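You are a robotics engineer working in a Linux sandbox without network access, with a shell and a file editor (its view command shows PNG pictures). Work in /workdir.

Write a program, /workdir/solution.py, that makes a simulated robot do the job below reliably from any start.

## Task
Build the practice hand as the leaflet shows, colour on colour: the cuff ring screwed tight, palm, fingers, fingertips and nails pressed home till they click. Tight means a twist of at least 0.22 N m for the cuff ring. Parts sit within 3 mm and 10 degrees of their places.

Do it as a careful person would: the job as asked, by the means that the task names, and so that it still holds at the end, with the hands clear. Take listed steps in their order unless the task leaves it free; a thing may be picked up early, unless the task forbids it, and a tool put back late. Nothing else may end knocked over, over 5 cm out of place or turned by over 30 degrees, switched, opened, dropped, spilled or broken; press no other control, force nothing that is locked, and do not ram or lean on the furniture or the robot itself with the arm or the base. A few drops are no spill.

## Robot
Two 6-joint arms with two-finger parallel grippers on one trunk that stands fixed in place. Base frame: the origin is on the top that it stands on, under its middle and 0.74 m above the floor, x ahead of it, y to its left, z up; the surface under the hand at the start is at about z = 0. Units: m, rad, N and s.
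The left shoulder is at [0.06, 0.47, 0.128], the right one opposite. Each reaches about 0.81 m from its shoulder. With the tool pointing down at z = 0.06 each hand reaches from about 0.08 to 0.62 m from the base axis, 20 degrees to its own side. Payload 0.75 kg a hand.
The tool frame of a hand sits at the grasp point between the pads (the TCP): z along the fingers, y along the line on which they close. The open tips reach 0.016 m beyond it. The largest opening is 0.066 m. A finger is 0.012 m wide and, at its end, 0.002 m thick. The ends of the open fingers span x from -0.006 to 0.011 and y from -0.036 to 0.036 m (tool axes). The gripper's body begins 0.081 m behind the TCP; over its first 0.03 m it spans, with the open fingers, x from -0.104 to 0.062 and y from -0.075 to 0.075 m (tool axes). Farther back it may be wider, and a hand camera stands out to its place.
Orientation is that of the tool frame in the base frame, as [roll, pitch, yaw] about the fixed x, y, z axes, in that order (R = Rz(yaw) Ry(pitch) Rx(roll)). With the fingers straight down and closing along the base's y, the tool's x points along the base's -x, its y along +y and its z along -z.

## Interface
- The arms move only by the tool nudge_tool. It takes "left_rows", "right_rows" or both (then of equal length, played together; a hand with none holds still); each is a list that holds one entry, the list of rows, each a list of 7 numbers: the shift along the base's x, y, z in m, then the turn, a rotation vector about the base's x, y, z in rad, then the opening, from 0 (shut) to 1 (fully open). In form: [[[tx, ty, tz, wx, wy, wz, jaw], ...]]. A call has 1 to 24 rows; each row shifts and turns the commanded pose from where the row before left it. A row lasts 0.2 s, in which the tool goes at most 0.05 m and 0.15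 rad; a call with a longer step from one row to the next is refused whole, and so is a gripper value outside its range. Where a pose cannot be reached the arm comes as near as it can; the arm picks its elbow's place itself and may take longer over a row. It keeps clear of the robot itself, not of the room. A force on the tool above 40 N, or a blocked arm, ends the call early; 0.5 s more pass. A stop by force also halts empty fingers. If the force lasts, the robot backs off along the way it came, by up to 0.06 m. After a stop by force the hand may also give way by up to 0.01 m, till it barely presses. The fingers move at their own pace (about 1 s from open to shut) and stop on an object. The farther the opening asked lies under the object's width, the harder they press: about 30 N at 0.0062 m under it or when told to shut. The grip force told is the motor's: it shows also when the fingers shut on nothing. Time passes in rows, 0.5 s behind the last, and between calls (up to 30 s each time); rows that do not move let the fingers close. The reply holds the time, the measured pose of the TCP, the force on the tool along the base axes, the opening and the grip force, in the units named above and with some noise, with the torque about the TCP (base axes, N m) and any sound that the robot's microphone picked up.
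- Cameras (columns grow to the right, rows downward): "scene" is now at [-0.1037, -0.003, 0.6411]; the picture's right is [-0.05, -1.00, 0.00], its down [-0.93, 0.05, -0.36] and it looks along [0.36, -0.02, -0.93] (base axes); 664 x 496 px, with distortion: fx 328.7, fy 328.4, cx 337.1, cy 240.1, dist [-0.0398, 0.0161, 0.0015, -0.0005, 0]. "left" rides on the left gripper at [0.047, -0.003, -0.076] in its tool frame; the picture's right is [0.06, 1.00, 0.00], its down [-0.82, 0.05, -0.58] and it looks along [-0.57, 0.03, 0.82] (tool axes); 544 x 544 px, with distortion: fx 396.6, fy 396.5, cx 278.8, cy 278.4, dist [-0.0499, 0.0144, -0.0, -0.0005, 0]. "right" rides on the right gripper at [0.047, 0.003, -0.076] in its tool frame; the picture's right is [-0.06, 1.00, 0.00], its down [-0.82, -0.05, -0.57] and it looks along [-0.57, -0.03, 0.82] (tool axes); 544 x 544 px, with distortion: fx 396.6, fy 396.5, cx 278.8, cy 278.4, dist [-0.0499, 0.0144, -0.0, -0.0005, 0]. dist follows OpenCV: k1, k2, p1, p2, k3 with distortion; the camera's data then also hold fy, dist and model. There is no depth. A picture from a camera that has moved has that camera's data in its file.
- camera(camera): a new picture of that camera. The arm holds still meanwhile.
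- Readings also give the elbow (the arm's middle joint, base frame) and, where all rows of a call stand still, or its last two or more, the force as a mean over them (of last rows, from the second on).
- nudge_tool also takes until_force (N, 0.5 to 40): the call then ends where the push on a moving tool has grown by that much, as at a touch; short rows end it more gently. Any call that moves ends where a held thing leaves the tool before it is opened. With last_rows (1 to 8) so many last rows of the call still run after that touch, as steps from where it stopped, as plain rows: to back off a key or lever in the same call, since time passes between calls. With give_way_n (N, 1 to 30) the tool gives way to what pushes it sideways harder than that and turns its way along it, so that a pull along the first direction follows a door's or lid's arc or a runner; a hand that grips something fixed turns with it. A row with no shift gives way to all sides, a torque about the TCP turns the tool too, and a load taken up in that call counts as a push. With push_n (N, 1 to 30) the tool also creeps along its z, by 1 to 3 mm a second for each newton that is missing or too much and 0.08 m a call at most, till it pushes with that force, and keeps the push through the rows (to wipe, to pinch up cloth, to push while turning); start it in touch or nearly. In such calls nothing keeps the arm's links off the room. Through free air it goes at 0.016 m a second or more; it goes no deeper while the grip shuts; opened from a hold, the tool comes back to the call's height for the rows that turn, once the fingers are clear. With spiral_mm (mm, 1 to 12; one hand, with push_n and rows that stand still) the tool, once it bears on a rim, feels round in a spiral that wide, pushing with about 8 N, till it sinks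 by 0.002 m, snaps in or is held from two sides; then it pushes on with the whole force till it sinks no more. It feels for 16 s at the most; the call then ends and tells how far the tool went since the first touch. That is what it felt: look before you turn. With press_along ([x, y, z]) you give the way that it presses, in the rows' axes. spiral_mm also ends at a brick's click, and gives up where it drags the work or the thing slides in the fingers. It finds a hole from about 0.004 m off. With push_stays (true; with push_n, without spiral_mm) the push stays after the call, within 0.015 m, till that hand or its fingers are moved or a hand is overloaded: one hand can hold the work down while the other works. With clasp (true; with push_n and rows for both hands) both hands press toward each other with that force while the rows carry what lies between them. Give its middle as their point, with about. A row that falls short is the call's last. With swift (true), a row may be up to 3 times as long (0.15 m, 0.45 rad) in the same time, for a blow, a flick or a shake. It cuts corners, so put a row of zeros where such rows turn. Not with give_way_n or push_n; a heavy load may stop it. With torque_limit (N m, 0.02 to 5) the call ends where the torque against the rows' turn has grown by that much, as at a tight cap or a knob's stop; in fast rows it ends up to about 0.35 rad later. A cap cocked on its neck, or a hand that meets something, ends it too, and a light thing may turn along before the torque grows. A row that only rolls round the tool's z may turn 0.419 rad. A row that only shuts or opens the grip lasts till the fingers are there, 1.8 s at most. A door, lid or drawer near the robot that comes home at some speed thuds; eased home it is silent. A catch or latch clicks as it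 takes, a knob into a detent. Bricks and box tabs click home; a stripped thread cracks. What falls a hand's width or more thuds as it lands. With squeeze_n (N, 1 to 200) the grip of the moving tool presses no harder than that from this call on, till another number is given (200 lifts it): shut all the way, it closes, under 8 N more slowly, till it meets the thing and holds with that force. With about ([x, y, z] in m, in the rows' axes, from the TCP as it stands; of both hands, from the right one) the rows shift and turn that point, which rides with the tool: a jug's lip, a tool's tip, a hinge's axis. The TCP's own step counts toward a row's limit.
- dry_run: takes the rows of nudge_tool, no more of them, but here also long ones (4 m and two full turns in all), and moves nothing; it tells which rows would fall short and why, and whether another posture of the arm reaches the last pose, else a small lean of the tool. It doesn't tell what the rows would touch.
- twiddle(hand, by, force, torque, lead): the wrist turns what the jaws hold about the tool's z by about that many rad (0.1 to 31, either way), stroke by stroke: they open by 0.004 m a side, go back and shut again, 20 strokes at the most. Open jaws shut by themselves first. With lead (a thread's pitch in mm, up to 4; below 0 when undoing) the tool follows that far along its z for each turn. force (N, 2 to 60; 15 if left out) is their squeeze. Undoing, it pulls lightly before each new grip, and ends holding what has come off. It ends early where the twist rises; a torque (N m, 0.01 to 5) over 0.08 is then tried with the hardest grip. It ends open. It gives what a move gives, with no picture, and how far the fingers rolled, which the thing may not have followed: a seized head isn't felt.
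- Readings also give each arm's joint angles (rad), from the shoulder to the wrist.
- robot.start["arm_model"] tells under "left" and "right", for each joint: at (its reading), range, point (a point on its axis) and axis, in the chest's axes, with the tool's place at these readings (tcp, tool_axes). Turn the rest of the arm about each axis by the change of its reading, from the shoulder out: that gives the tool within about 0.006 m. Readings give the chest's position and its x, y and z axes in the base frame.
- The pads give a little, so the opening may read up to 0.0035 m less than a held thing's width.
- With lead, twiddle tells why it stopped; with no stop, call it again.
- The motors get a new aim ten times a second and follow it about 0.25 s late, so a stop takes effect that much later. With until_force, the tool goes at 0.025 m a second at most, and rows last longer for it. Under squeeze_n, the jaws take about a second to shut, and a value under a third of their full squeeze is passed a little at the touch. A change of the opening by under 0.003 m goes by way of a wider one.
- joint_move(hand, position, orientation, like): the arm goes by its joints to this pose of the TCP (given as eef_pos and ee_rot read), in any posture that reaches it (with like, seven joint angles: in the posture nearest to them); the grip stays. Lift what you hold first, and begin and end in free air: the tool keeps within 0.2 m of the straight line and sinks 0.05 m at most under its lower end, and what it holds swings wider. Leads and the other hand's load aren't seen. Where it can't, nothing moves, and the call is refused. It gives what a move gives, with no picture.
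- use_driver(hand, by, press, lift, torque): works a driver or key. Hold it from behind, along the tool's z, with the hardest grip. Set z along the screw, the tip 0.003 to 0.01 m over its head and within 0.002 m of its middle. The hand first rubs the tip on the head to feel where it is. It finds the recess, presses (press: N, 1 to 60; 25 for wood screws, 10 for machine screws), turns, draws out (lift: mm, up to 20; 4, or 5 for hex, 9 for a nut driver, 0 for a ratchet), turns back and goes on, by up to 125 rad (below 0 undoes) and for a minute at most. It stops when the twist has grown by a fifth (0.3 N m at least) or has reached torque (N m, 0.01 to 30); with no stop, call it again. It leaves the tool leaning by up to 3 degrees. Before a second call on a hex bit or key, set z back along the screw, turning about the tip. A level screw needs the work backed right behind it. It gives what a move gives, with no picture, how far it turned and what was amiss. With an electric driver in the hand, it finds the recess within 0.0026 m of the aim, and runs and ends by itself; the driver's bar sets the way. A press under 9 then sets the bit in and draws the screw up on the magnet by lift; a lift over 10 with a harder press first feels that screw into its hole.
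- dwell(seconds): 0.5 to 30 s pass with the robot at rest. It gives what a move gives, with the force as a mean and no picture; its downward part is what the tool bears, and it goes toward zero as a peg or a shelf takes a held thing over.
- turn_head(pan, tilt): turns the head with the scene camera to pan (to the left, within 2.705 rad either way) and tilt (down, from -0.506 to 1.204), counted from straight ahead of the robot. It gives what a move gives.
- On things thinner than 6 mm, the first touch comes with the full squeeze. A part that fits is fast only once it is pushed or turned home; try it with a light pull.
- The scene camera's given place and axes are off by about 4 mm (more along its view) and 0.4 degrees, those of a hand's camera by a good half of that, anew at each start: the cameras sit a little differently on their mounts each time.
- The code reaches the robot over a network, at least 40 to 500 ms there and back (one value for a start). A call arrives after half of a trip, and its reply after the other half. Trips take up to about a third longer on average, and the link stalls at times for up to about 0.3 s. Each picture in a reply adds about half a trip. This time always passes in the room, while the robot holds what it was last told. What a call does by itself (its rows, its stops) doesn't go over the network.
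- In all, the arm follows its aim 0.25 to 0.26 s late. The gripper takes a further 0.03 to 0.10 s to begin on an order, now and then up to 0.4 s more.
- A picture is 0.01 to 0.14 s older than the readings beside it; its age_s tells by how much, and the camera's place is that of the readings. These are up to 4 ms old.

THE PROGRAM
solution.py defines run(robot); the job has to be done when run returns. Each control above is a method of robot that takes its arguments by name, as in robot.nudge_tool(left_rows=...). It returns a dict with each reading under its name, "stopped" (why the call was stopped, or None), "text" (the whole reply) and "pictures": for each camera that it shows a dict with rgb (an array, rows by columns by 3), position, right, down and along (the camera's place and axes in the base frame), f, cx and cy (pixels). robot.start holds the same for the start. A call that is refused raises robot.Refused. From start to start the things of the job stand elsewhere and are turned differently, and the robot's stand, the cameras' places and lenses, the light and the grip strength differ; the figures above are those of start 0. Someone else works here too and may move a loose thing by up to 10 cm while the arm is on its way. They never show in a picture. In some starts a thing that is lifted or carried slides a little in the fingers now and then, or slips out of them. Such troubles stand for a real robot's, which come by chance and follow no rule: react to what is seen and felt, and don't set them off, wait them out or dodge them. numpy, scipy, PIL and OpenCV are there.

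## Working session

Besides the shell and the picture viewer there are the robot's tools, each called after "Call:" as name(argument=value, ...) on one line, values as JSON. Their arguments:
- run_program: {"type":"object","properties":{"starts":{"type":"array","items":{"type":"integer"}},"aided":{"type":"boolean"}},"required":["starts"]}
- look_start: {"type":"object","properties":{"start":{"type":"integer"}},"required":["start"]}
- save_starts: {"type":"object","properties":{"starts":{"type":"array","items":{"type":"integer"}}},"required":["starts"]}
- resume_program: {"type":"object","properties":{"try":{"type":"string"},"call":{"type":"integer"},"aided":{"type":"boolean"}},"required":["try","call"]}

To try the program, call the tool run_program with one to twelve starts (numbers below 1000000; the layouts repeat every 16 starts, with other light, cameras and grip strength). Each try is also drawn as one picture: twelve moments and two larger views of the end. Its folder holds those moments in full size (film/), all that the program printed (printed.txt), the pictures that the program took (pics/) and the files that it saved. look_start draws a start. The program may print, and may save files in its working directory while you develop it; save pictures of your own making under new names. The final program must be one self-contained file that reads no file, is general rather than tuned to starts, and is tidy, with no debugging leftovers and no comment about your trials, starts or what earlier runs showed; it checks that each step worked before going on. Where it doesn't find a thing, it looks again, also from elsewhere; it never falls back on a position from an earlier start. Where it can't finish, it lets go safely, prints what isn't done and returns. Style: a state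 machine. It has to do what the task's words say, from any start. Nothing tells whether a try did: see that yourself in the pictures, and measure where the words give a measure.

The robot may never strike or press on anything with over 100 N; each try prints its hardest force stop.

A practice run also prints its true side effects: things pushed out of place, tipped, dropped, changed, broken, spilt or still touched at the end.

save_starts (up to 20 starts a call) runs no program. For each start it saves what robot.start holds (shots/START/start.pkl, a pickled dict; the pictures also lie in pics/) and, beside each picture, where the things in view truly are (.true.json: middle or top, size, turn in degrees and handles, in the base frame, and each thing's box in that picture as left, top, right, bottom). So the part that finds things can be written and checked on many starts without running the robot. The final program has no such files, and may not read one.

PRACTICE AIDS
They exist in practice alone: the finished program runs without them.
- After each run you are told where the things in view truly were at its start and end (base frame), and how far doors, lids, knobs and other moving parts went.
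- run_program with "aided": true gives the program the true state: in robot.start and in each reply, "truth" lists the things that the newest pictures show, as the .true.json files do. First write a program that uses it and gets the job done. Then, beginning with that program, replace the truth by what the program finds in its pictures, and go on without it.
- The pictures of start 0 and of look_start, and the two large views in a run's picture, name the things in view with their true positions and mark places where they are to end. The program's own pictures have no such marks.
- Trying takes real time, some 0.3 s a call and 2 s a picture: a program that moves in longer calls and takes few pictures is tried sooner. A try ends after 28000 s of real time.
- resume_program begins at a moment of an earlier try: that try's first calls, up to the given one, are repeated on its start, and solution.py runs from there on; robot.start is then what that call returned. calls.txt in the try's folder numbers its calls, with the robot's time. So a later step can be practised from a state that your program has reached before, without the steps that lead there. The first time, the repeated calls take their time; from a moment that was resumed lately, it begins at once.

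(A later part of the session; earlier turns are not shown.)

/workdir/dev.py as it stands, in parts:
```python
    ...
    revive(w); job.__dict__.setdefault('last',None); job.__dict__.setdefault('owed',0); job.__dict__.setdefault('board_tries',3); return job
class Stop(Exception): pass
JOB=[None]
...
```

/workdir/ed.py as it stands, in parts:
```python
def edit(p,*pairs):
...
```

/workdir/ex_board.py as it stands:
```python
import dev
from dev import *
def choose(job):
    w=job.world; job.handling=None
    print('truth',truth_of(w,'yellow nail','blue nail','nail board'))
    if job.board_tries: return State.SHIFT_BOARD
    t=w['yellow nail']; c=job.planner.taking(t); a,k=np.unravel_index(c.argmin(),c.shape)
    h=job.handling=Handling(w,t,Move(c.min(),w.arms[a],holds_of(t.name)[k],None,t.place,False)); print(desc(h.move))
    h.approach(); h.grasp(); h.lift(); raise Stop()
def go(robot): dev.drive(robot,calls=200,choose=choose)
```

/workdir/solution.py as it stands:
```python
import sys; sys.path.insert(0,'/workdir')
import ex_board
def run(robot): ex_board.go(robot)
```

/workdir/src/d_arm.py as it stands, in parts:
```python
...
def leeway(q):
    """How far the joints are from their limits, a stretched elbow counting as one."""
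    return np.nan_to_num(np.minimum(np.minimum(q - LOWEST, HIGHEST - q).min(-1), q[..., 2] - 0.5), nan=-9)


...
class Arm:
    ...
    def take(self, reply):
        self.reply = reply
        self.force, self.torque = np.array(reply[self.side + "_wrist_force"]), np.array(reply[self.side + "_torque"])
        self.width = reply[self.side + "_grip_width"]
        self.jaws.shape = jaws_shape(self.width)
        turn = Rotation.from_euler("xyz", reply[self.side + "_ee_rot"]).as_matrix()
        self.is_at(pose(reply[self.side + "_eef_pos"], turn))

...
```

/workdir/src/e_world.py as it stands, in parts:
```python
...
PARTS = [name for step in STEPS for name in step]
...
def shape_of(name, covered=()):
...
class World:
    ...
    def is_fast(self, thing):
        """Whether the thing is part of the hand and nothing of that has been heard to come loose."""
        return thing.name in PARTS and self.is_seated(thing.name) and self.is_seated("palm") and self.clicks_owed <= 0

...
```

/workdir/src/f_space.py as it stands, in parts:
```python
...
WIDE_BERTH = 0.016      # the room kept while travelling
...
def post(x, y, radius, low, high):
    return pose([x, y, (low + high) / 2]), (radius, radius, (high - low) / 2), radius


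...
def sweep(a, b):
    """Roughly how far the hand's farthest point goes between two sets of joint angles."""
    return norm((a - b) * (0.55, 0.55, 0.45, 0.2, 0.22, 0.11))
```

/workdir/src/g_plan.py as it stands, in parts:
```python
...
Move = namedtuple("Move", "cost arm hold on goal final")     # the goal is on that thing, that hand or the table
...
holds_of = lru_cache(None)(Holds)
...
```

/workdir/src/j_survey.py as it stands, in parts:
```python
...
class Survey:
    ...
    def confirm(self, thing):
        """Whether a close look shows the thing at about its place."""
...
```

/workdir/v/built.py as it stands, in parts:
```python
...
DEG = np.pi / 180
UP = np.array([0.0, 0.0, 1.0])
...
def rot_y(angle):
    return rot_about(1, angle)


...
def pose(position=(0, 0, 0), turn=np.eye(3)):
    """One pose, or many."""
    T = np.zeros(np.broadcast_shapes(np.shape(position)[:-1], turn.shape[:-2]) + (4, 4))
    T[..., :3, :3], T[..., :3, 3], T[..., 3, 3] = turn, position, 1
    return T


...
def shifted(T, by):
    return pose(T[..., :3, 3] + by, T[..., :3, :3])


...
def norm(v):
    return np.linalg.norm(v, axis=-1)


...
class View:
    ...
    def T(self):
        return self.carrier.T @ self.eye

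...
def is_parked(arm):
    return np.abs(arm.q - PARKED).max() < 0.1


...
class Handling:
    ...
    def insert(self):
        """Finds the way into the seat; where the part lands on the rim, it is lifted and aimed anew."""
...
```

```bash
cd /workdir && cat src/k_work.py
```

```text
# ---------------------------------------------------------------- handling the parts

PUSH = 2.5              # N, one step of pressing
PUSHES = dict(wrist=1, ring=1, palm=8, finger=6, tip=6, nail=9)     # the most steps that a part gets
EMPTY = 0.0005          # the most that jaws shut on nothing read
REST = 1.5              # N, left on a clicked part so that the hand does not pull it off again
FEELERS = (0, 0, 0, 1.3, -1.3, 2.5, -2.5)      # mm off the aim along the line of sight, try by try
NAIL_FEELERS = ((0, 0.4), (0, 1.2), (0, -0.4), (1.3, 0.4), (-1.3, 0.4), (0, 2.1), (0, -1.2), (0, 0.4))  # in the slot's frame
BEARING = 6.0           # N with which the jaws' ends feel for the table
RING_REST = 0.004       # how much higher the ring lies before it is screwed
UNSCREWED = np.array([0.0007, 0.0007, 0.001, 1.2 * DEG, 1.2 * DEG, 1 * DEG])
PITCH = 0.002
WIND_UP = 4.5 * DEG     # how far the wrist winds up before the base follows
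TIGHT = 0.36            # N m over what the turning hand's own friction reads
HOLD_DOWN = 12.0        # N on the ring, so that the base does not turn along


class Lost(Trouble):
    """A thing does not show where it should."""

    def __init__(self, thing):
        super().__init__(f"the {thing.name} is not where it was")
        self.thing = thing


def find_again(world, arm, things, spread):
    """A look at the things, the first of which may have been shifted meanwhile.
    A nail seen edge-on hardly shows; then what it stands in has to do."""
    view, first = arm.picture(), things[0]
    for share in (0.4, 1.5):
        world.belief.loosen(first.chain()[-1], spread * share)
        if world.look(view, things) or first.kind == "nail" and first.on and world.look(view, [first.on]):
            return view
    raise Lost(first)


class Handling:
    """One arm takes one part to its goal."""

    def __init__(self, world, thing, move):
        self.world, self.thing, self.move, self.aborted = world, thing, move, False
        self.nail = thing.kind == "nail"
        self.prick_ears()

    @property
    def arm(self):
        return self.move.arm

    # taking

    def grasp_pose(self):
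        return self.thing.place @ self.move.hold.pose

    def approach(self):
        """Brings the open jaws before the part. False if it is turned otherwise than thought."""
        world, arm, thing = self.world, self.arm, self.thing
        take_turn(world, arm)
        arm.sync()
        travel(world, arm, arm.joints_at(back_off(self.grasp_pose(), 0.055)), self.move.hold.gape / OPENING)
        before, spread = thing.place, resting_spread(thing.chain()[-1].T)
        recheck(world, find_again(world, arm, [thing], spread), thing, spread)
        return norm(gap(thing.place, before) * np.repeat((1 / 0.015, 1 / (12 * DEG)), 3)) < 1

    def close_in(self):
        """A last look, then the hand goes to the part; to rake it, with shut jaws."""
        arm, thing = self.arm, self.thing
        arm.go(back_off(self.grasp_pose(), 0.025))
        find_again(self.world, arm, [thing], resting_spread(thing.chain()[-1].T) / 4)
        for distance in (0.012, 0.004):
            arm.go(back_off(self.grasp_pose(), distance), pace=0.4, jaw=arm.jaw * (self.move.hold.width > 0))

    def grasp(self):
        self.shut_jaws()
        self.take_over()

    def shut_jaws(self):
        arm, thing = self.arm, self.thing
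        self.close_in()
        if not arm.settle(self.grasp_pose(), PADS, 0.001, 4):
            raise Lost(thing)
        if self.nail and thing.on is None:
            self.touch_ground()
            arm.relax(BEARING / 2)
        arm.grip(0)
        if not max(self.move.hold.width - 0.006, EMPTY) < arm.width < self.move.hold.width + 0.004:
            raise Lost(thing)

    def take_over(self):
        """From now on the part rides in the jaws, which have centred it."""
        arm, thing = self.arm, self.thing
        T = inv(arm.T) @ thing.place
        T = shifted(T, (0, -(T @ self.move.hold.pose)[1, 3], 0))
        self.world.put(thing.name, T, about_pads(T, PINCHED if self.nail else GRIPPED), arm)
        arm.held = thing

    def touch_ground(self):
        """A nail lies so flat that the jaws' ends must come down till they bear."""
        arm, T, depth = self.arm, self.grasp_pose(), self.arm.sinking(BEARING)
        for _ in range(int(0.012 / depth) + 2):
            height = arm.T[2, 3]
            arm.go(shifted(T, (height - T[2, 3] - depth) * UP), pace=0.1, free=False)
            if height - arm.T[2, 3] < 0.3 * depth:
                break

    def rake(self):
        """Draws the nail along under the shut jaws. How it lies afterwards has to be found out."""
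        arm = self.arm
        self.close_in()
        arm.grip(0)
        arm.settle(shifted(self.grasp_pose(), 0.003 * UP), PADS, 0.001, 3)
        self.touch_ground()
        start, way = arm.T, (self.goal - self.thing.place)[:3, 3] * (1, 1, 0)
        self.world.forget(self.thing)
        arm.follow([arm.joints_at(shifted(start, t * way - arm.sinking(BEARING) * UP))
                    for t in np.linspace(0, 1 + 0.006 / norm(way), 16)], free=False)
        arm.relax()
        for distance in (0.01, 0.04):
            arm.go(back_off(shifted(start, way), distance), pace=0.4)

    def draw_board(self):
        """Slides a board a little by its peg."""
        world, arm, board = self.world, self.arm, self.thing
        self.shut_jaws()
        start, way = arm.T, (self.goal - board.place)[:3, 3] * (1, 1, 0)
        arm.go(shifted(start, way - 0.001 * UP), 0.005, pace=0.1, free=False)
        world.put(board.name, shifted(board.T, (arm.T - start)[:3, 3] * (1, 1, 0)), STANDING / 2)
        withdraw(world, arm)
        find_again(world, arm, [board], STANDING / 3)

    def lift(self):
        """False if the part turns out to be held otherwise than planned."""
        arm, start = self.arm, self.arm.T
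        for height in (0.008, 0.03):
            arm.go(shifted(start, height * UP), pace=0.3, free=height > 0.01)
        if not self.see_held(arm.picture()) and self.move.hold.width < 2 * THIN:
            raise Lost(self.thing)
        return norm(gap(inv(self.thing.T), self.move.hold.pose)[3:]) < 10 * DEG

    def see_held(self, view):
        """Measures how the part sits in the jaws, where it may have slid. False if the jaws hide it."""
        world, thing = self.world, self.thing
        if self.arm.width < EMPTY:
            raise Lost(thing)
        slid = slid_pose(world, view, thing)
        if slid is None:
            world.belief.loosen(thing, about_pads(thing.T, CREPT))
        else:
            world.put(thing.name, slid, about_pads(slid, 1.5 * GRIPPED), self.arm)
        shows = world.look(view, [thing], alone=True)
        if not shows and not self.nail:
            raise Lost(thing)
        return shows

    def hand_over(self, offer):
        """The other hand takes a nail by its flat sides, out of the jaws that have it by its edges."""
        world, giver, taker = self.world, self.arm, self.move.on
        hold = Hold(inv(self.move.goal), THIN, gape(THIN))
        take_turn(world, giver)
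        travel(world, giver, giver.joints_at(offer))
        self.see_held(giver.picture())
        taker.sync()
        travel(world, taker, taker.joints_at(self.thing.place @ back_off(hold.pose, 0.1)), hold.gape / OPENING)
        if not any(self.pluck(taker, hold) for _ in range(3)):
            raise Trouble("the other hand does not get hold of it")
        self.move, giver.held = self.move._replace(arm=taker, hold=hold), None
        self.take_over()
        giver.grip(loosened(giver.width))
        for distance in (0.015, 0.07):
            giver.go(giver.T @ pose(-distance * UP), pace=0.4)
        park(world, giver)
        self.see_held(taker.picture())

    def pluck(self, taker, hold):
        """One try to shut the taker's jaws on the offered nail. If it fails they go back."""
        world, thing = self.world, self.thing

        def go(distance, pace):
            taker.go(thing.place @ back_off(hold.pose, distance), pace=pace)

        for distance in (0.055, 0.025):
            go(distance, 0.7)
            world.belief.loosen(thing, about_pads(thing.T, OFFERED))
            world.look(taker.picture(), [thing], alone=True)
        go(0.012, 0.4)
        go(0.004, 0.4)
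        if taker.settle(thing.place @ hold.pose, PADS, 0.001, 4):
            taker.grip(0)
            if EMPTY < taker.width < hold.width + 0.003:
                return True
        taker.grip(hold.gape)
        go(0.025, 0.4)
        go(0.1, 0.7)
        self.see_held(self.arm.picture())
        return False

    # putting

    @property
    def goal(self):
        return self.move.goal if self.move.on is None else self.move.on.place @ self.move.goal

    @property
    def entry(self):
        return 0.0 if self.move.on is None else ENTRY[self.thing.kind]

    @property
    def bottom(self):
        return RING_REST * (self.thing.kind == "ring" and self.move.final)

    @property
    def clicks(self):
        return self.move.final and self.thing.name in CLICKING

    @property
    def error(self):
        return self.thing.place[:3, 3] - self.goal[:3, 3]

    def prick_ears(self):
        self.held_before, self.owed_before = self.world.ears.holding, max(self.world.clicks_owed, 0)

    @property
    def heard(self):
        return self.clicks * (self.world.ears.holding - self.held_before)

    @property
    def clicked(self):
        """While another part still owes its click, one click alone does not tell."""
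        return self.heard > self.owed_before

    def tool_at(self, height, aside=0):
        return shifted(self.goal, height * UP + aside) @ inv(self.thing.T)

    def carry(self):
        """Brings the part over its goal, high enough to touch nothing before it has looked."""
        world, arm = self.world, self.arm
        take_turn(world, arm)
        for _ in range(3):
            heights = self.entry + HOVER + np.arange(0.01, 0.07, 0.01)
            q = arm.joints_at(np.array([self.tool_at(height) for height in heights]))
            room = Space(world, arm, load=self.thing).room_at(np.nan_to_num(q), [arm.width])
            merit = np.where(leeway(q) > 0, np.minimum(room, 0.009) - 0.02 * heights, -1)
            travel(world, arm, q[merit.argmax()] if merit.max() > -1 else arm.joints_at(self.tool_at(self.entry + HOVER)))
            self.aim(STANDING / 3)
            if norm(self.error[:2]) < 0.015 and norm(gap(self.thing.place, self.goal)[3:]) < 12 * DEG:
                break
        while self.error[2] > self.entry + HOVER + 0.02:
            arm.go(self.tool_at(self.error[2] - 0.015))

    def aim(self, spread):
        """Looks at the held part together with what it goes on, or else with the nearest thing joined to that."""
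        world, view = self.world, self.arm.picture()
        held = [self.thing] * self.see_held(view)
        if self.move.on is None:
            return
        root, seat = self.move.on.chain()[-1], self.goal[:3, 3]
        joined = [thing for thing in world.in_sight(view) if root in thing.chain()]
        joined.sort(key=lambda thing: (thing is not self.move.on) * norm(thing.middle - seat))
        for share in (1, 3):
            world.belief.loosen(root, spread * share)
            if any(world.look(view, held + [landmark], alone=True) for landmark in joined[:6]):
                return
        raise Lost(self.move.on)

    def lower(self, bottom, aside=0):
        """Goes down in short steps, till the part is there or does not follow."""
        stride = 0.004 if self.nail and not self.move.final else 0.006
        while not self.clicked and self.error[2] > bottom + 0.001:
            before = self.error[2]
            self.arm.go(self.tool_at(max(before - stride, bottom - 0.002), aside), pace=0.1, free=False)
            if before - self.error[2] < 0.001:
                break

    def feelers(self):
        """How far off its aim the part is brought down, try by try."""
        if self.nail:
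            return MM * np.array(NAIL_FEELERS) @ self.goal[:3, :2].T
        return MM * np.outer(FEELERS, level(heading(self.goal[:3, 3] - (self.arm.T @ self.arm.eye)[:3, 3])))

    def insert(self):
        """Finds the way into the seat; where the part lands on the rim, it is lifted and aimed anew."""
        world, arm, thing, entry = self.world, self.arm, self.thing, self.entry
        deep = min(entry - 0.0018, self.bottom + 0.008) if self.move.final else 0.0028
        for aside in self.feelers():
            arm.go(self.tool_at(entry + HOVER, -0.0015 * self.nail * self.goal[:3, 1]))
            self.aim(STANDING / 30)
            arm.go(self.tool_at(entry + 0.006, aside), pace=0.3)
            self.prick_ears()
            arm.settle(self.tool_at(entry + 0.0025, aside), thing.T[:3, 3], 0.0007, 5)
            self.lower(self.bottom, aside)
            if self.nail and self.clicks and self.error[2] > 0.003:
                self.press(2)
            if self.clicked or self.error[2] < deep:
                if not self.move.final or self.press_home():
                    return
            elif abs(self.error[2] - entry) < 0.002:
                world.touch(thing, self.move.on, self.error[2] - entry, 0.0004)
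            if not self.draw_out():
                return
        raise Trouble(f"the {thing.name} does not go in")

    def press(self, pushes):
        """Presses down harder and harder. The soft wrist would shove the part aside; that is taken back as it shows."""
        arm, after_click = self.arm, 0
        point = PADS if self.nail else self.thing.T[:3, 3]
        start = carry(arm.T, point)
        for _ in range(pushes):
            drift, after_click = (carry(arm.T, point) - start)[:2], after_click + (self.heard > 0)
            if self.clicked or after_click > 3 or norm(drift) > 0.006:
                break
            arm.push(carry(arm.T, point), -PUSH * UP, -drift)

    def press_home(self):
        """Presses on the part, and thereby on all that is under it. Whether it is all the way in."""
        self.press(PUSHES[self.thing.kind])
        return self.clicked or self.error[2] < self.bottom + 0.003 and (self.heard > 0 or not self.clicks)

    def draw_out(self):
        """Lifts the part straight up, till it is clear of its seat. False if it has clicked home meanwhile."""
        self.arm.relax()
        for _ in range(int(self.entry / 0.005) + 4):
            if self.error[2] > self.entry + 0.004:
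                return True
            if self.clicked:
                return False
            self.arm.go(shifted(self.arm.T, 0.007 * UP), pace=0.3, free=False)
        raise Trouble(f"the {self.thing.name} is stuck")

    def set_down(self):
        self.arm.go(self.tool_at(0.008), pace=0.4)
        self.lower(-0.004)

    def let_go(self):
        """Leaves the part where it is meant to be, and looks whether it stays."""
        world, arm, thing, move = self.world, self.arm, self.thing, self.move
        pops = world.ears.pops
        arm.relax(REST * self.clicks)
        if world.ears.pops > pops:
            self.prick_ears()
            self.press_home()
        if move.on is None:
            world.put(thing.name, shifted(move.goal, self.error * (1, 1, 0)), resting_spread(move.goal) / 2)
        else:
            spread = SEATED if self.heard > 0 else UNCLICKED if self.clicks else UNSCREWED if self.bottom else IN_SLOT
            world.put(thing.name, shifted(move.goal, self.bottom * UP), spread, move.on)
        arm.held, start = None, arm.T
        arm.grip(loosened(move.hold.width))
        for distance in (0.012, 0.035):
            arm.go(back_off(start, distance), pace=0.4)
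        find_again(world, arm, [thing], STANDING / 3)

    # when it goes wrong

    def still_holds(self):
        self.arm.grip(0)
        return self.arm.width > max(self.move.hold.width - 0.008, EMPTY)

    def abort(self):
        """Gets the part clear of its goal, to be set down elsewhere. False if it is home after all."""
        self.aborted = True
        return norm(self.error[:2]) > 0.01 or self.draw_out()

    def abandon(self):
        """Lowers the part onto whatever is under it and lets go; where it then is has to be found out."""
        world, arm = self.world, self.arm
        try:
            for _ in range(30 * self.still_holds()):
                height = arm.T[2, 3]
                arm.go(shifted(arm.T, -0.009 * UP), pace=0.3, free=False)
                if height - arm.T[2, 3] < 0.003:
                    break
        except Trouble:
            arm.relax()
        arm.held = None
        world.forget(self.thing)


class Turning:
    """The upright hand turns the base or the ring with its last joint, stroke by stroke."""

    def __init__(self, world, planner):
        self.world, self.planner, self.arm, self.twists = world, planner, None, [0.1]

    def take_hold(self, name, angle):
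        """Grips for a turn by the angle (clockwise). Gives how much of it there is room for."""
        world, base = self.world, self.world["base"]
        stroke = self.planner.rolling(name, base.place)
        if stroke is None:
            raise Unreachable(f"no hand has room to turn the {name}")
        arm, (least, most) = stroke[0], stroke[1][:, 5]
        self.arm, angle = arm, np.clip(angle, least - most, most - least)
        first = np.clip(0, least + abs(angle) / 2, most - abs(angle) / 2) - angle / 2

        def tool_at(height):
            return over_axis(arm, base.place[:3, 3] * (1, 1, 0) + (ROLL_HEIGHT[name] + height) * UP, first)

        take_turn(world, arm)
        travel(world, arm, arm.joints_at(tool_at(0.055)), 1.0)
        for height, spread in ((0.03, STANDING), (0.012, STANDING / 5)):
            find_again(world, arm, [base], spread)
            arm.go(tool_at(height))
        arm.go(tool_at(0.004), pace=0.3)
        if not arm.settle(tool_at(0), PADS, 0.0008, 4):
            raise Lost(world[name])
        arm.grip(0)
        if abs(arm.width - 2 * MM * (DIM["base"][2] if name == "base" else DIM["ring"][0])) > 0.004:
            raise Lost(world[name])
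        return angle

    def release(self):
        arm = self.arm
        arm.relax()
        arm.grip(OPENING)
        arm.go(shifted(arm.T, 0.015 * UP), pace=0.4)
        arm.go(shifted(arm.T, 0.04 * UP))

    def move_base(self, goal):
        """One stroke toward the goal, with the base gripped by its boss."""
        world, base = self.world, self.world["base"]
        turn = gap(base.place, goal)[5]
        angle = self.take_hold("base", turn + WIND_UP * np.sign(turn))
        arm, grip = self.arm, inv(self.arm.T) @ base.place
        arm.relax(-1.5 * PUSH)
        arm.roll(angle, pace=0.5)
        for _ in range(16):
            step = (goal - arm.T @ grip)[:3, 3] * (1, 1, 0)
            if norm(step) < 0.012:
                break
            arm.push(arm.T[:3, 3], 2 * step / norm(step))
        turn = rot_z(WIND_UP * np.sign(angle) - angle) @ base.place[:3, :3]
        world.put("base", pose((arm.T @ grip)[:3, 3] * (1, 1, 0), turn), STANDING * (0.5, 0.5, 1, 1, 1, 3))
        self.release()
        if not recheck(world, arm.picture(), base, STANDING)[0]:
            raise Lost(base)

    def screw(self, angle):
        """One stroke on the ring. Gives how far it has turned, and whether it is tight."""
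        angle = self.take_hold("ring", angle)
        arm, start, twist = self.arm, self.arm.q[5], 0.0
        if angle < 0:
            arm.roll(angle, PITCH * angle / (2 * np.pi), pace=0.5)
        arm.push(arm.T[:3, 3], -PUSH * UP)
        for _ in range(15):
            more = min(start + angle - arm.q[5], 0.8)
            if twist > 0.3 * TIGHT or more < 0.1:
                break
            if arm.roll(more, PITCH * more / (2 * np.pi), pace=0.5, torque_limit=0.15):
                self.twists.append(arm.torque[2])
            else:
                twist = self.tighten(start + angle)
        turned = arm.q[5] - start
        self.release()
        return turned, twist > TIGHT

    def tighten(self, end):
        """Creeps on, bearing down harder if the twist stays low. Gives the twist that has lasted."""
        arm, twists = self.arm, [0.0]
        for step in range(12):
            if step in (0, 7):
                arm.relax(HOLD_DOWN * (1 + (step > 0)))
            arm.roll(2.5 * DEG)
            twists.append(arm.torque[2] - np.median(self.twists))
            if step > 1 and min(twists[-2:]) > TIGHT or step > 3 and max(twists[-3:]) < 0.3 * TIGHT or arm.q[5] > end:
                break
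        arm.relax(PUSH)
        return min(twists[-2:]) if step < 11 else 1.4 * np.median(twists[-5:])

    def find_wrist(self):
        """A hard twist may have taken the base along; the wrist shows how far."""
        world, view, base, wrist = self.world, self.arm.picture(), self.world["base"], self.world["wrist"]
        world.belief.loosen(base, STANDING / 2)
        if not world.look(view, [world["ring"]]):
            raise Lost(base)
        turned = respin(world, view, wrist, np.arange(0, -160, -20) * DEG)
        if turned is not None:
            world.put("base", base.T @ pose(turn=rot_z(heading((inv(wrist.place) @ turned)[:3, 0]))), STANDING / 2)
        world.look(view, [wrist])
```

```bash
cd /workdir && cat src/f_space.py && sed -n 110,128p src/e_world.py && sed -n 205,222p src/g_plan.py && sed -n 280,335p src/g_plan.py && sed -n 104,122p src/j_survey.py; cat /tmp/t12.py
```

```text
# ---------------------------------------------------------------- keeping clear

PLENTY = 0.03           # room beyond this is not measured
WIDE_BERTH = 0.016      # the room kept while travelling
PARKED = np.array([0.0, -0.3, 1.5, 0.0, 1.8, 0.0])
TIGHTEST = -0.003       # the margins may be used up by this much where there is no other way


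def packed(x0, x1, y0, y1, z0, z1, radius=16):
    """Balls (middle, radius) that fill a box."""
    axes = [np.linspace(a + 0.8 * radius, b - 0.8 * radius, int(np.ceil((b - a) / (1.7 * radius))))
            for a, b in ((x0, x1), (y0, y1), (z0, z1))]
    middles = np.stack(np.meshgrid(*axes), -1).reshape(-1, 3)
    return np.c_[middles, np.full(len(middles), radius)] * MM


GRIPPER = np.r_[packed(-30, 26, -75, 75, -111, -84), np.array([(52, 0, -83, 12)]) * MM,
                packed(-102, -50, -24, 24, -136, -88), packed(-60, -20, -20, 20, -150, -110, 24),
                np.array([(0, 0, z, 36) for z in (-130, -160, -195)]) * MM]


def shut_jaw():
    table, points = np.array(DIM["jaw"]), []
    for z in (15.6, 10, 4, -3, -10, -19, -29, -40, -52, -66):
        x0, x1, inner, outer = (np.interp(-z, -table[:, 0], column) for column in table.T[1:])
        points += [(x, y, z) for x in (x0, (x0 + x1) / 2, x1) for y in (inner, outer)]
    return np.array(points) * MM


SHUT_JAW = shut_jaw()


def jaw_points(width):
    """Points all over both jaws, for one opening or many."""
    points = SHUT_JAW + np.asarray(width)[..., None, None] * (0, 0.5, 0)
    return np.concatenate([points, points * (1, -1, 1)], -2)


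def limb_balls(joints):
    """Middles and radii of balls along the upper arm and the forearm."""
    shoulder, elbow, wrist = (joints[..., k, None, :] for k in (0, 2, 3))
    up, out = np.array([0.55, 0.75, 1.0])[:, None], np.arange(1, 8)[:, None] / 8
    return (np.concatenate([shoulder + up * (elbow - shoulder), elbow + out * (wrist - elbow)], -2),
            np.array([45, 45, 62, 50, 36, 36, 38, 40, 38, 40]) * MM)


def from_segment(points, a, b):
    t = np.clip(((points - a) * (b - a)).sum(-1) / ((b - a) ** 2).sum(-1), 0, 1)
    return norm(points - a - t[..., None] * (b - a))


def blocks_of(shape, T):
    return [(T @ pose(block[:3]), block[3:6], block[6]) for block in shape.blocks]


def post(x, y, radius, low, high):
    return pose([x, y, (low + high) / 2]), (radius, radius, (high - low) / 2), radius


class Obstacles:
    """Blocks with rounded upright edges, each given by its pose, half sizes and that radius."""

    def __init__(self, blocks):
        T = np.array([block[0] for block in blocks])
        half, self.radius = np.array([block[1] for block in blocks]), np.array([block[2] for block in blocks])
        self.turn, self.core = T[:, :3, :3], half - self.radius[:, None] * (1, 1, 0)
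        self.origin = np.einsum("ki,kij->kj", T[:, :3, 3], self.turn)
        extent = np.einsum("kij,kj->ki", np.abs(self.turn), half)
        self.low, self.high = T[:, :3, 3] - extent, T[:, :3, 3] + extent

    def room(self, points, radii, plenty=PLENTY):
        """For each set of balls, the least gap to a block."""
        reach = np.max(radii) + plenty
        near = (points.min(1)[:, None] - reach < self.high) & (points.max(1)[:, None] + reach > self.low)
        room, pairs = np.full(len(points), plenty), np.argwhere(near.all(-1))
        for start in range(0, len(pairs), 1000):
            n, k = pairs[start:start + 1000].T
            x, y, z = np.moveaxis(np.abs(points[n] @ self.turn[k] - self.origin[k, None]) - self.core[k, None], -1, 0)
            flat = outside(x, y) - self.radius[k, None]
            np.minimum.at(room, n, (outside(flat, z) - radii).min(1))
        return room

    def hand_room(self, T, widths):
        room = self.room(carry(T, GRIPPER[:, :3]), GRIPPER[:, 3] + 0.004)
        for width in widths:
            room = np.minimum(room, self.room(carry(T, jaw_points(width)), 0.001))
        return room


def outside(a, b):
    return np.sqrt(np.maximum(a, 0) ** 2 + np.maximum(b, 0) ** 2) + np.minimum(np.maximum(a, b), 0)


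def furniture(world):
    """The table, the camera's pole and the arms' feet, with the margin that the robot itself keeps."""
    blocks = [(pose([0.2, 0, -0.1]), (2, 2, 0.1), 0), (pose([-0.06, 0, 0.25], rot_y(-19 * DEG)), (0.034, 0.034, 0.42), 0.034),
              post(0, 0, 0.062, 0, 0.05), post(0.006, 0, 0.044, 0, 0.1)]
    for arm in world.arms:
        x, y, _ = arm.shoulder
        blocks += [post(x, y, 0.114, 0, 0.089), post(x, y, 0.06, 0, 0.17),
                   (pose([x - 0.12, y, 0.04]), (0.09, 0.085, 0.04), 0.01)]
    return blocks


class Space(Obstacles):
    """The room that one arm has, with what it holds, among all but the things left out.
    Unless it is to move at once, the other arm will be parked by then."""

    def __init__(self, world, arm, leave_out=(), more=(), load=None, at_once=False):
        self.arm, self.load = arm, None
        blocks = furniture(world) + list(more) + world.strangers + sum(world.ghosts.values(), [])
        for thing in world.things.values():
            if thing not in leave_out and arm not in thing.chain():
                blocks += blocks_of(thing.shape, thing.place)
        for other in world.arms:
            if other is not arm:
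                T, joints, _ = links(other.shoulder, other.q + other.offsets if at_once else PARKED)
                balls = np.r_[np.column_stack(limb_balls(joints)), np.c_[carry(T, GRIPPER[:, :3]), GRIPPER[:, 3]],
                              [np.r_[carry(T, (0, 0, -0.035)), 0.055]]]
                blocks += [post(x, y, r, z - r, z + r) for x, y, z, r in balls]
        super().__init__(blocks)
        if load is not None:
            points = carry(load.T, load.shape.points)
            self.load = points[np.unique(np.round(points / 0.008), axis=0, return_index=True)[1]]

    def room_at(self, q, widths):
        """The room at each of these joint readings, with the jaws open by each of the widths."""
        arm = self.arm
        T, joints, _ = links(arm.shoulder, q + arm.offsets)
        T = T @ arm.flange
        middles, radii = limb_balls(joints)
        room = np.minimum(self.hand_room(T, widths), self.room(middles, radii + 0.004))
        if self.load is not None:
            room = np.minimum(room, self.room(carry(T, self.load), 0.001))
        balls, radii = carry(T, GRIPPER[:-3, :3]), GRIPPER[:-3, 3]
        shoulder, elbow, wrist = (joints[:, k, None] for k in (0, 2, 3))
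        own = np.minimum(from_segment(balls, shoulder, elbow) - 0.045, from_segment(balls, elbow, wrist) - 0.036)
        return np.min([room, 3 * (own - radii).min(1)] + [sweep(q, refused) - 0.012 for refused in arm.refusals], 0)

    def strain(self, poses, widths):
        """How awkward each way is: it leads through the poses in the first axis. Infinite if there is none."""
        shape = poses[0].shape[:-2]
        widths = np.array([np.broadcast_to(width, shape).ravel() for width in widths])
        q = self.arm.joints_at(np.reshape(poses, (len(poses), -1, 4, 4)))
        free = leeway(q).min(0)
        room = np.where((free > -0.02) & (np.ptp(q, axis=0).max(-1) < 1.2), PLENTY, -1)
        for stage in q:
            left = room > TIGHTEST
            if left.any():
                room[left] = np.minimum(room[left], self.room_at(stage[left], widths[:, left]))
        cost = (pinch(room) + 1.5 * np.clip(1 - free / 0.25, 0, 1) ** 2 + 12 * np.clip(0.75 - free / 0.08, 0, 1)
                + 0.4 * np.sin(np.nan_to_num(q[0, :, 3])) ** 2)
        return cost.reshape(shape)

    def free_roll(self, T):
        """The ends of the longest roll that the open hand can make at this pose, as joint readings, or None."""
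        q = np.tile(self.arm.joints_at(T), (59, 1))
        q[:, 5] = np.linspace(-2.9, 2.9, len(q))
        if leeway(q).min() < 0.02:
            return None
        blocked = np.flatnonzero(np.r_[True, self.room_at(q, [OPENING]) < 0.003, True])
        k = np.diff(blocked).argmax()
        return q[[blocked[k], blocked[k + 1] - 2]] if np.diff(blocked)[k] > 6 else None

    def roomy(self, q, width, ends):
        """Where these joint readings keep a wide berth, or a narrower one near the tight ends."""
        needed = np.min([room - 0.002 + 0.08 * sweep(q, end) for end, room in ends], 0)
        return self.room_at(q, [width]) >= np.minimum(needed, WIDE_BERTH)

    def clear(self, a, b, width, ends):
        return self.roomy(np.linspace(a, b, int(sweep(a, b) / 0.014) + 2), width, ends).all()

    def way_out(self, q, width):
        """Joint readings along the best straight way from a tight place into the open, never getting tighter."""
        T, far = self.arm.pose_at(q), np.arange(0, 0.1, 0.005)
        ways = np.array([UP, UP - T[:3, 2], -T[:3, 2]] + [UP + slope * level(a) for slope in (0.4, 2.5) for a in SPINS])
        paths = self.arm.joints_at(shifted(T, far[:, None] * (ways / norm(ways)[:, None])[:, None]))
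        room = self.room_at(np.nan_to_num(paths).reshape(-1, 6), [width]).reshape(len(ways), -1)
        room = np.minimum(room, 0.75 * WIDE_BERTH)
        fine = (room > room[:, :1] - 0.001) & (leeway(paths) > -0.05) & (np.abs(paths - q).max(-1) < 0.8)
        merit = np.where(np.cumprod(fine, 1), room - 0.03 * far, -1)
        way, end = np.unravel_index(merit.argmax(), merit.shape)
        return list(paths[way, end:0:-5][::-1])

    def route(self, start, goal, width):
        """Joint readings that lead from start to goal round everything, or None."""
        leaving, arriving = self.way_out(start, width), self.way_out(goal, width)[::-1] + [goal]
        between = self.open_route(([start] + leaving)[-1], arriving[0], width)
        return between and leaving + between + arriving[1:]

    def open_route(self, start, goal, width):
        ends = list(zip((start, goal), self.room_at(np.array([start, goal]), [width])))
        if self.clear(start, goal, width, ends):
            return [goal]
        random, nodes = np.random.default_rng(0), []
        for q in (start, goal):
            T = self.arm.pose_at(q)
            ways = -T[:3, 2], (UP - T[:3, 2]) / 2, UP, 0.4 * UP - level(q[0])
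            nodes += [self.arm.joints_at(shifted(T, far * way)) for far in (0.03, 0.07, 0.12, 0.2) for way in ways]
            nodes += [np.r_[q[0], lift, elbow, q[3:]] for lift, elbow in ((-0.5, 1.7), (-0.1, 1.2), (-0.8, 1.5))]
        for count in (30, 150):
            nodes = np.array(nodes)
            nodes = nodes[leeway(nodes) > 0]
            a, b = nodes[random.integers(len(nodes), size=(2, count))]
            nodes = np.r_[nodes, a + random.random((count, 6)) * (b - a) + random.normal(size=(count, 6)) * 0.12]
            nodes = nodes[leeway(nodes) > 0]
            path = self.search(np.r_[[start, goal], nodes[self.roomy(nodes, width, ends)]], width, ends)
            if path:
                return path
        return None

    def search(self, nodes, width, ends):
        """The shortest way from the first node to the second; links are checked only once they are wanted."""
        lengths, checked = sweep(nodes[:, None], nodes) + 0.08, set()
        for _ in range(250):
            before = dijkstra(lengths, indices=1, return_predecessors=True)[1]
            if before[0] < 0:
                break
            path = [0]
            while path[-1] != 1:
                path.append(before[path[-1]])
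            for a, b in zip(path, path[1:]):
                if (a, b) not in checked and not self.clear(nodes[a], nodes[b], width, ends):
                    lengths[a, b] = lengths[b, a] = np.inf
                    break
                checked.add((a, b))
            else:
                return list(nodes[path[1:]])
        return None


def pinch(room):
    cost = 3 * np.clip(1 - room / 0.007, 0, 1) ** 2 + 0.4 * np.clip(1 - room / 0.02, 0, 1)
    return np.where(room > TIGHTEST, cost + 10 * np.minimum(room, 0) / TIGHTEST, np.inf)


def sweep(a, b):
    """Roughly how far the hand's farthest point goes between two sets of joint angles."""
    return norm((a - b) * (0.55, 0.55, 0.45, 0.2, 0.22, 0.11))
        for other in self.riders(thing):
            del self.things[other.name]
            self.belief.drop(other)
        self.dress()

    def riders(self, thing):
        """The thing and all that is on it."""
        return [other for other in self.things.values() if thing in other.chain()]

    def dress(self):
        """Leaves out of each shape the pegs and tabs that are hidden in another thing."""
        for thing in self.things.values():
            hidden = [other.name for other in self.things.values() if other.on is thing]
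            thing.shape = shape_of(thing.name, tuple(hidden + ["tab"] * (thing.kind == "nail" and isinstance(thing.on, Thing))))

    def is_seated(self, name):
        return name in self.things and getattr(self[name].on, "name", None) == seat_of(name)[0]

    @property
    def seating(self, thing):
        parent = seat_of(thing.name)[0]
        spaces = [self.space(arm, [thing.name] + [parent] * (thing.kind == "nail")) for arm in self.world.arms]
        hidden = np.max([hiding(thing.name, other) for other in [parent, *filter(self.world.is_seated, PARTS)]
                         if other != thing.name], 0)
        return hidden + self.reaching(thing.name, self.world["base"].place, spaces, crowding(thing.name, parent) > TIGHTEST)

    def rolling(self, name, base):
        """The arm that can turn the base or the ring farthest at one go, and the ends of its stroke."""
        strokes = [(arm, self.space(arm, ["base", "wrist", "ring"]).free_roll(
            over_axis(arm, base[:3, 3] * (1, 1, 0) + ROLL_HEIGHT[name] * UP))) for arm in self.world.arms]
        return max(((arm, ends) for arm, ends in strokes if ends is not None), default=None,
                   key=lambda stroke: np.ptp(stroke[1][:, 5]) + min(leeway(stroke[1].mean(0)), 0.3) - 0.3 * is_parked(stroke[0]))

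    def stances(self, thing):
        """Places to stand a part, and the turns that it may have at each."""
        if thing.kind != "nail":
            return self.free_spots(thing, norm(thing.shape.points[:, :2]).max()), np.ones(36, bool)
        lies, costs, rest = self.lying(thing, np.array(spots)[:, :3, 3], onward)
        costs = relay_cost(thing.name) + taking + costs + rest[..., None, None]
        spot, turn, a, k = np.unravel_index(costs.argmin(), costs.shape)
        return Move(costs.min(), self.world.arms[a], holds_of(thing.name)[k], None, lies[spot, turn], False)

    def raking(self, thing, onward):
        """A nail that lies too close to something is drawn into the open, under the end of the shut jaws."""
        world, place = self.world, thing.place
        top = np.r_[carry(place, (0, 0, 0.007))[:2], carry(place, thing.shape.points)[:, 2].max()]
        ways = np.array([far * level(a) for a in BEARINGS[::2] for far in (0.035, 0.07, 0.11, 0.16)])
        track = top + 0.004 * UP + np.linspace(0.012, norm(ways) + 0.015, 30).T[..., None] * (ways / norm(ways)[:, None])[:, None]
        on_table = [cv2.pointPolygonTest(world.table, tuple(top[:2] + way[:2]), False) > 0 for way in ways]
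        ways = ways[(self.space(world.arms[0], [thing.name], self.pegs(thing)).room(track, 0.008) > 0) & on_table]
        if not len(ways):
            return NO_MOVE
        steps = np.array([ground_under(world, top + way) != ground_under(world, top) for way in ways])
        rest = np.minimum(self.lying(thing, top + ways, onward)[2], 30).mean(1) + 15 * norm(ways) + 5 * steps
        bearing, lean, roll = (DEG * a.ravel() for a in np.meshgrid(range(0, 360, 20), (5, 20, 35, 50), range(0, 360, 90)))
        turn = leaning(bearing, lean) @ rot_z(roll)
        end = (PAD_MIDDLE, 0, 0.0156) - np.clip(6 * turn[:, 2], -1, 1) * (0.005, 0.0018, 0)
        start, best = pose(top - np.einsum("kij,kj->ki", turn, end), turn), NO_MOVE
        for arm in world.arms:
            space = self.space(arm, [thing.name])
            coming = RAKING + 2 * lean + space.strain([back_off(start, far) for far in (0.025, 0.055)], [0.02])
            for k in np.argsort(rest)[:12]:
                costs = coming + rest[k] + space.strain([shifted(start, t * ways[k]) for t in np.linspace(0, 1, 5)], [0])
                if costs.min() < best.cost:
                    hold = Hold(inv(place) @ start[costs.argmin()], 0, 0.02)
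                    best = Move(costs.min(), arm, hold, None, shifted(place, ways[k]), False)
        return best

    def board_shift(self):
        """If a nail stands so close to an arm's foot that the jaws hardly fit: the move that draws its board clear."""
        world, board = self.world, self.world["nail board"]
        nails, feet = [t for t in world.riders(board) if t.kind == "nail"], Obstacles(furniture(world)[4:])
        places = np.array([[nail.place[:3, 3] for nail in nails]])
        if not nails or feet.room(places, 0)[0] > 0.028:
            return NO_MOVE
        turns = np.arange(8) * 45 * DEG
        ways = 0.024 * rot_z(turns) @ board.place[:3, 0]
        outline = carry(board.place, np.stack(np.meshgrid(*[np.linspace(-0.5, 0.5, 15)] * 2, 0.5), -1).reshape(-1, 3)
                        * DIM["board"] * MM)
        others = Obstacles(furniture(world)[1:4] + world.strangers + [
            b for t in world.things.values() if board not in t.chain() for b in blocks_of(t.shape, t.place)])
        merit = feet.room(places + ways[:, None], 0, 0.036) - 0.006 * np.abs(np.sin(turns))
        merit[others.room(outline + ways[:, None], 0) < 0.004] = -1
        if merit.max() < feet.room(places, 0)[0] + 0.004:
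            return NO_MOVE
        costs = self.taking(board)
        a, k = np.unravel_index(costs.argmin(), costs.shape)
        return Move(costs[a, k], world.arms[a], holds_of(board.name)[k], None, shifted(board.place, ways[merit.argmax()]), False)

    def move(self, thing, taking, direct=True):
        """The next thing to do with a part: which arm holds it how, and whether it must be set down first."""
        world, holds, price = self.world, holds_of(thing.name), relay_cost(thing.name)
        seating, alike = self.any_spin(thing.name, self.seating(thing))
        self.blobs(scene)
        if ("base" in moved or world["base"] in doubted) and not self.confirm(world["base"]):
            if not self.find_base(pose(slabs["base"][:3, 3], world["base"].place[:3, :3])):
                raise Trouble("the base is not to be seen")
            return False
        things = list(world.things.values())
        drawing, colourful = Drawing(scene, things), traits(scene.rgb)[1] > 0.16
        owner = np.where(np.isin(drawing.stuff, (WHITE, ANY)), -1, drawing.body)[drawing.ranks]
        for k, thing in enumerate(things):
            faded = (owner == k).sum() > 20 and colourful[owner == k].mean() < 0.4
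            if thing.name in PARTS and thing in world.things.values() and (faded or thing in doubted) and not world.is_fast(thing):
                if not self.confirm(thing):
                    world.forget(thing)
                    calm = False
        return calm

    def confirm(self, thing):
        """Whether a close look shows the thing at about its place."""
        world = self.world
import sys; sys.path.insert(0,'/workdir')
from dev import *
job,w,view,now,who=snap('043_start26',475); h=job.handling; arm=h.arm; h.see_held(view)
print([is_parked(a) for a in w.arms])
w.arms[1].q=PARKED.copy(); w.arms[1].T=w.arms[1].pose_at(PARKED)
heights = h.entry + HOVER + np.arange(0.01, 0.07, 0.01)
q = arm.joints_at(np.array([h.tool_at(height) for height in heights]))
room = Space(w, arm, load=h.thing).room_at(np.nan_to_num(q), [arm.width]); print(room*1e3,leeway(q),q/DEG,arm.q/DEG)
sp=Space(w, arm, load=h.thing,at_once=True); print(sp.room_at(q,[arm.width])*1e3, sp.room_at(arm.q[None],[arm.width])*1e3)
for g in q: t0=time.time(); p=sp.route(arm.q,g,arm.width); print(p and len(p),len(sp.way_out(g,arm.width)),len(sp.way_out(arm.q,arm.width)),time.time()-t0)
print('direct',sp.open_route(arm.q,q[0],arm.width) is not None, sp.room_at(np.array(sp.way_out(q[0],arm.width)),[arm.width]), (arm.pose_at(sp.way_out(q[0],arm.width)[0])-arm.pose_at(q[0]))[:3,3])
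for g in q[:3]:
  T=arm.pose_at(g)
  for d in ((0,0,0.01),(0.01,0,0),(-0.01,0,0),(0,0.01,0),(0,-0.01,0),(0.02,0,0),(-0.02,0,0),(0.04,0,0),(-0.04,0,0)): print(d,(sp.room_at(arm.joints_at(shifted(T,d))[None],[arm.width])*1e3).round(1),end=' ')
  print()
```

```bash
cd /workdir && cat > /tmp/e.py <<'E'
import sys; sys.path.insert(0,'/workdir')
from ed import edit
edit('src/f_space.py',
("needed = np.min([room - 0.002 + 0.08 * sweep(q, end) for end, room in ends], 0)","needed = np.min([min(room - 0.002, WIDE_BERTH / 2) + 0.08 * sweep(q, end) for end, room in ends], 0)"),
("""    blocks = [(pose([0.2, 0, -0.1]), (2, 2, 0.1), 0), (pose([-0.06, 0, 0.25], rot_y(-19 * DEG)), (0.034, 0.034, 0.42), 0.034),
              post(0, 0, 0.062, 0, 0.05), post(0.006, 0, 0.044, 0, 0.1)]""",
"""    blocks = [(pose([0.2, 0, -0.1]), (2, 2, 0.1), 0),
              (pose([-0.06, 0, 0.25], rot_y(-19 * DEG)), (0.034, 0.034, 0.42), 0.034),
              post(0, 0, 0.062, 0, 0.05), post(0.006, 0, 0.044, 0, 0.1)]"""))
edit('src/e_world.py',
("""            thing.shape = shape_of(thing.name, tuple(hidden + ["tab"] * (thing.kind == "nail" and isinstance(thing.on, Thing))))""",
"""            hidden += ["tab"] * (thing.kind == "nail" and isinstance(thing.on, Thing))
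            thing.shape = shape_of(thing.name, tuple(hidden))"""))
edit('src/g_plan.py',
("""        return max(((arm, ends) for arm, ends in strokes if ends is not None), default=None,
                   key=lambda stroke: np.ptp(stroke[1][:, 5]) + min(leeway(stroke[1].mean(0)), 0.3) - 0.3 * is_parked(stroke[0]))
""","""
        def merit(arm, ends):
            return np.ptp(ends[:, 5]) + min(leeway(ends.mean(0)), 0.3) - 0.3 * is_parked(arm)

        return max(((arm, ends) for arm, ends in strokes if ends is not None), default=None, key=lambda s: merit(*s))
"""),
("""        track = top + 0.004 * UP + np.linspace(0.012, norm(ways) + 0.015, 30).T[..., None] * (ways / norm(ways)[:, None])[:, None]
""","""        shares = np.linspace(0.012 / norm(ways), 1 + 0.015 / norm(ways), 30).T
        track = top + 0.004 * UP + shares[..., None] * ways[:, None]
"""),
("""        return Move(costs[a, k], world.arms[a], holds_of(board.name)[k], None, shifted(board.place, ways[merit.argmax()]), False)
""","""        goal = shifted(board.place, ways[merit.argmax()])
        return Move(costs[a, k], world.arms[a], holds_of(board.name)[k], None, goal, False)
"""))
edit('src/j_survey.py',
("""            if thing.name in PARTS and thing in world.things.values() and (faded or thing in doubted) and not world.is_fast(thing):
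                if not self.confirm(thing):
""","""            if thing.name in PARTS and thing in world.things.values() and not world.is_fast(thing):
                if (faded or thing in doubted) and not self.confirm(thing):
"""))
edit('src/d_arm.py',
("""        self.force, self.torque = np.array(reply[self.side + "_wrist_force"]), np.array(reply[self.side + "_torque"])
        self.width = reply[self.side + "_grip_width"]
""","""        self.torque, self.width = np.array(reply[self.side + "_torque"]), reply[self.side + "_grip_width"]
"""))
edit('dev.py',("class Stop(Exception): pass","Arm.force=property(lambda a:np.array(a.reply[a.side+'_wrist_force']))\nclass Stop(Exception): pass"))
E
python3 /tmp/e.py && python3 /tmp/t12.py 2>&1 | head -20; python3 build.py; python3 tp.py 0 5 2>&1 | tail -20
```

```text
[np.False_, np.True_]
[9.46 9.66 8.25 6.28 6.23 6.47] [ 0.24  0.19  0.13  0.06 -0.04 -0.21] [[-73.29  39.23  42.65  11.06 102.38 -98.99]
 [-73.29  39.84  39.63  11.16 104.74 -98.47]
 [-73.29  40.69  36.13  11.29 107.33 -97.88]
 [-73.29  41.9   31.93  11.48 110.24 -97.21]
 [-73.29  43.76  26.45  11.76 113.77 -96.36]
 [-73.29  47.7   16.8   12.34 119.33 -94.93]] [ -17.75   -1.93  128.41   13.71   57.87 -103.09]
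[9.46 9.66 8.25 6.28 6.23 6.47] [26.89]
3 1 0 0.4110755920410156
3 1 0 0.5261321067810059
3 1 0 0.2549309730529785
3 1 0 0.2548375129699707
3 1 0 0.26157593727111816
2 0 0 0.5233280658721924
direct True [0.01] [-0.  0.  0.]
(0, 0, 0.01) [9.7] (0.01, 0, 0) [1.] (-0.01, 0, 0) [15.6] (0, 0.01, 0) [2.1] (0, -0.01, 0) [9.3] (0.02, 0, 0) [-5.] (-0.02, 0, 0) [21.] (0.04, 0, 0) [-5.3] (-0.04, 0, 0) [30.] 
(0, 0, 0.01) [8.2] (0.01, 0, 0) [1.1] (-0.01, 0, 0) [16.5] (0, 0.01, 0) [2.6] (0, -0.01, 0) [10.4] (0.02, 0, 0) [-6.5] (-0.02, 0, 0) [24.5] (0.04, 0, 0) [-5.5] (-0.04, 0, 0) [30.] 
(0, 0, 0.01) [6.3] (0.01, 0, 0) [0.8] (-0.01, 0, 0) [16.7] (0, 0.01, 0) [3.8] (0, -0.01, 0) [11.5] (0.02, 0, 0) [-6.4] (-0.02, 0, 0) [25.6] (0.04, 0, 0) [-6.5] (-0.04, 0, 0) [30.] 
undefined set()
unused {'__getitem__', None, 'choose', 'survey', 'turn_base', 'inspect', 'ready', 'finish', 'shift_board', 'recover'}
set only set()
attrs? set()
3333 lines; long: 0
== 0 base [ 0.17 -0.01] 76 -> [ 0.17 -0.01] 16 42s sum 18.8
     ring:r 5.7 L0 b20
== 5 base [0.13 0.02] 179 -> [0.13 0.02] 29 34s sum 21.6
     ring:r 5.7 L0 b320 | green finger:l 3.1 L-15 b100
```

```bash
cd /workdir && cp -r src old/src_1035 && python3 build.py /workdir/solution.py && head -30 solution.py
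```

```text
undefined set()
unused {None, 'shift_board', 'turn_base', 'ready', '__getitem__', 'survey', 'recover', 'finish', 'inspect', 'choose'}
set only set()
attrs? set()
3333 lines; long: 0
"""Builds the practice hand: wrist, cuff ring, palm, fingers, fingertips and nails, colour on colour.

The parts are found by fitting models of their shapes to the pictures. One filter holds their poses
together with the arms' own errors, so every look also calibrates the arm that takes it. The job
itself is the state machine Job at the end of this file.
"""
import re
from collections import Counter, namedtuple
from enum import Enum
from functools import lru_cache
from itertools import product

import cv2
import numpy as np
from scipy.linalg import block_diag
from scipy.sparse.csgraph import dijkstra
from scipy.spatial import ConvexHull
from scipy.spatial.transform import Rotation

MM = 0.001
DEG = np.pi / 180
UP = np.array([0.0, 0.0, 1.0])


# ---------------------------------------------------------------- geometry

def rot(vector):
    return cv2.Rodrigues(np.asarray(vector, float))[0]
```

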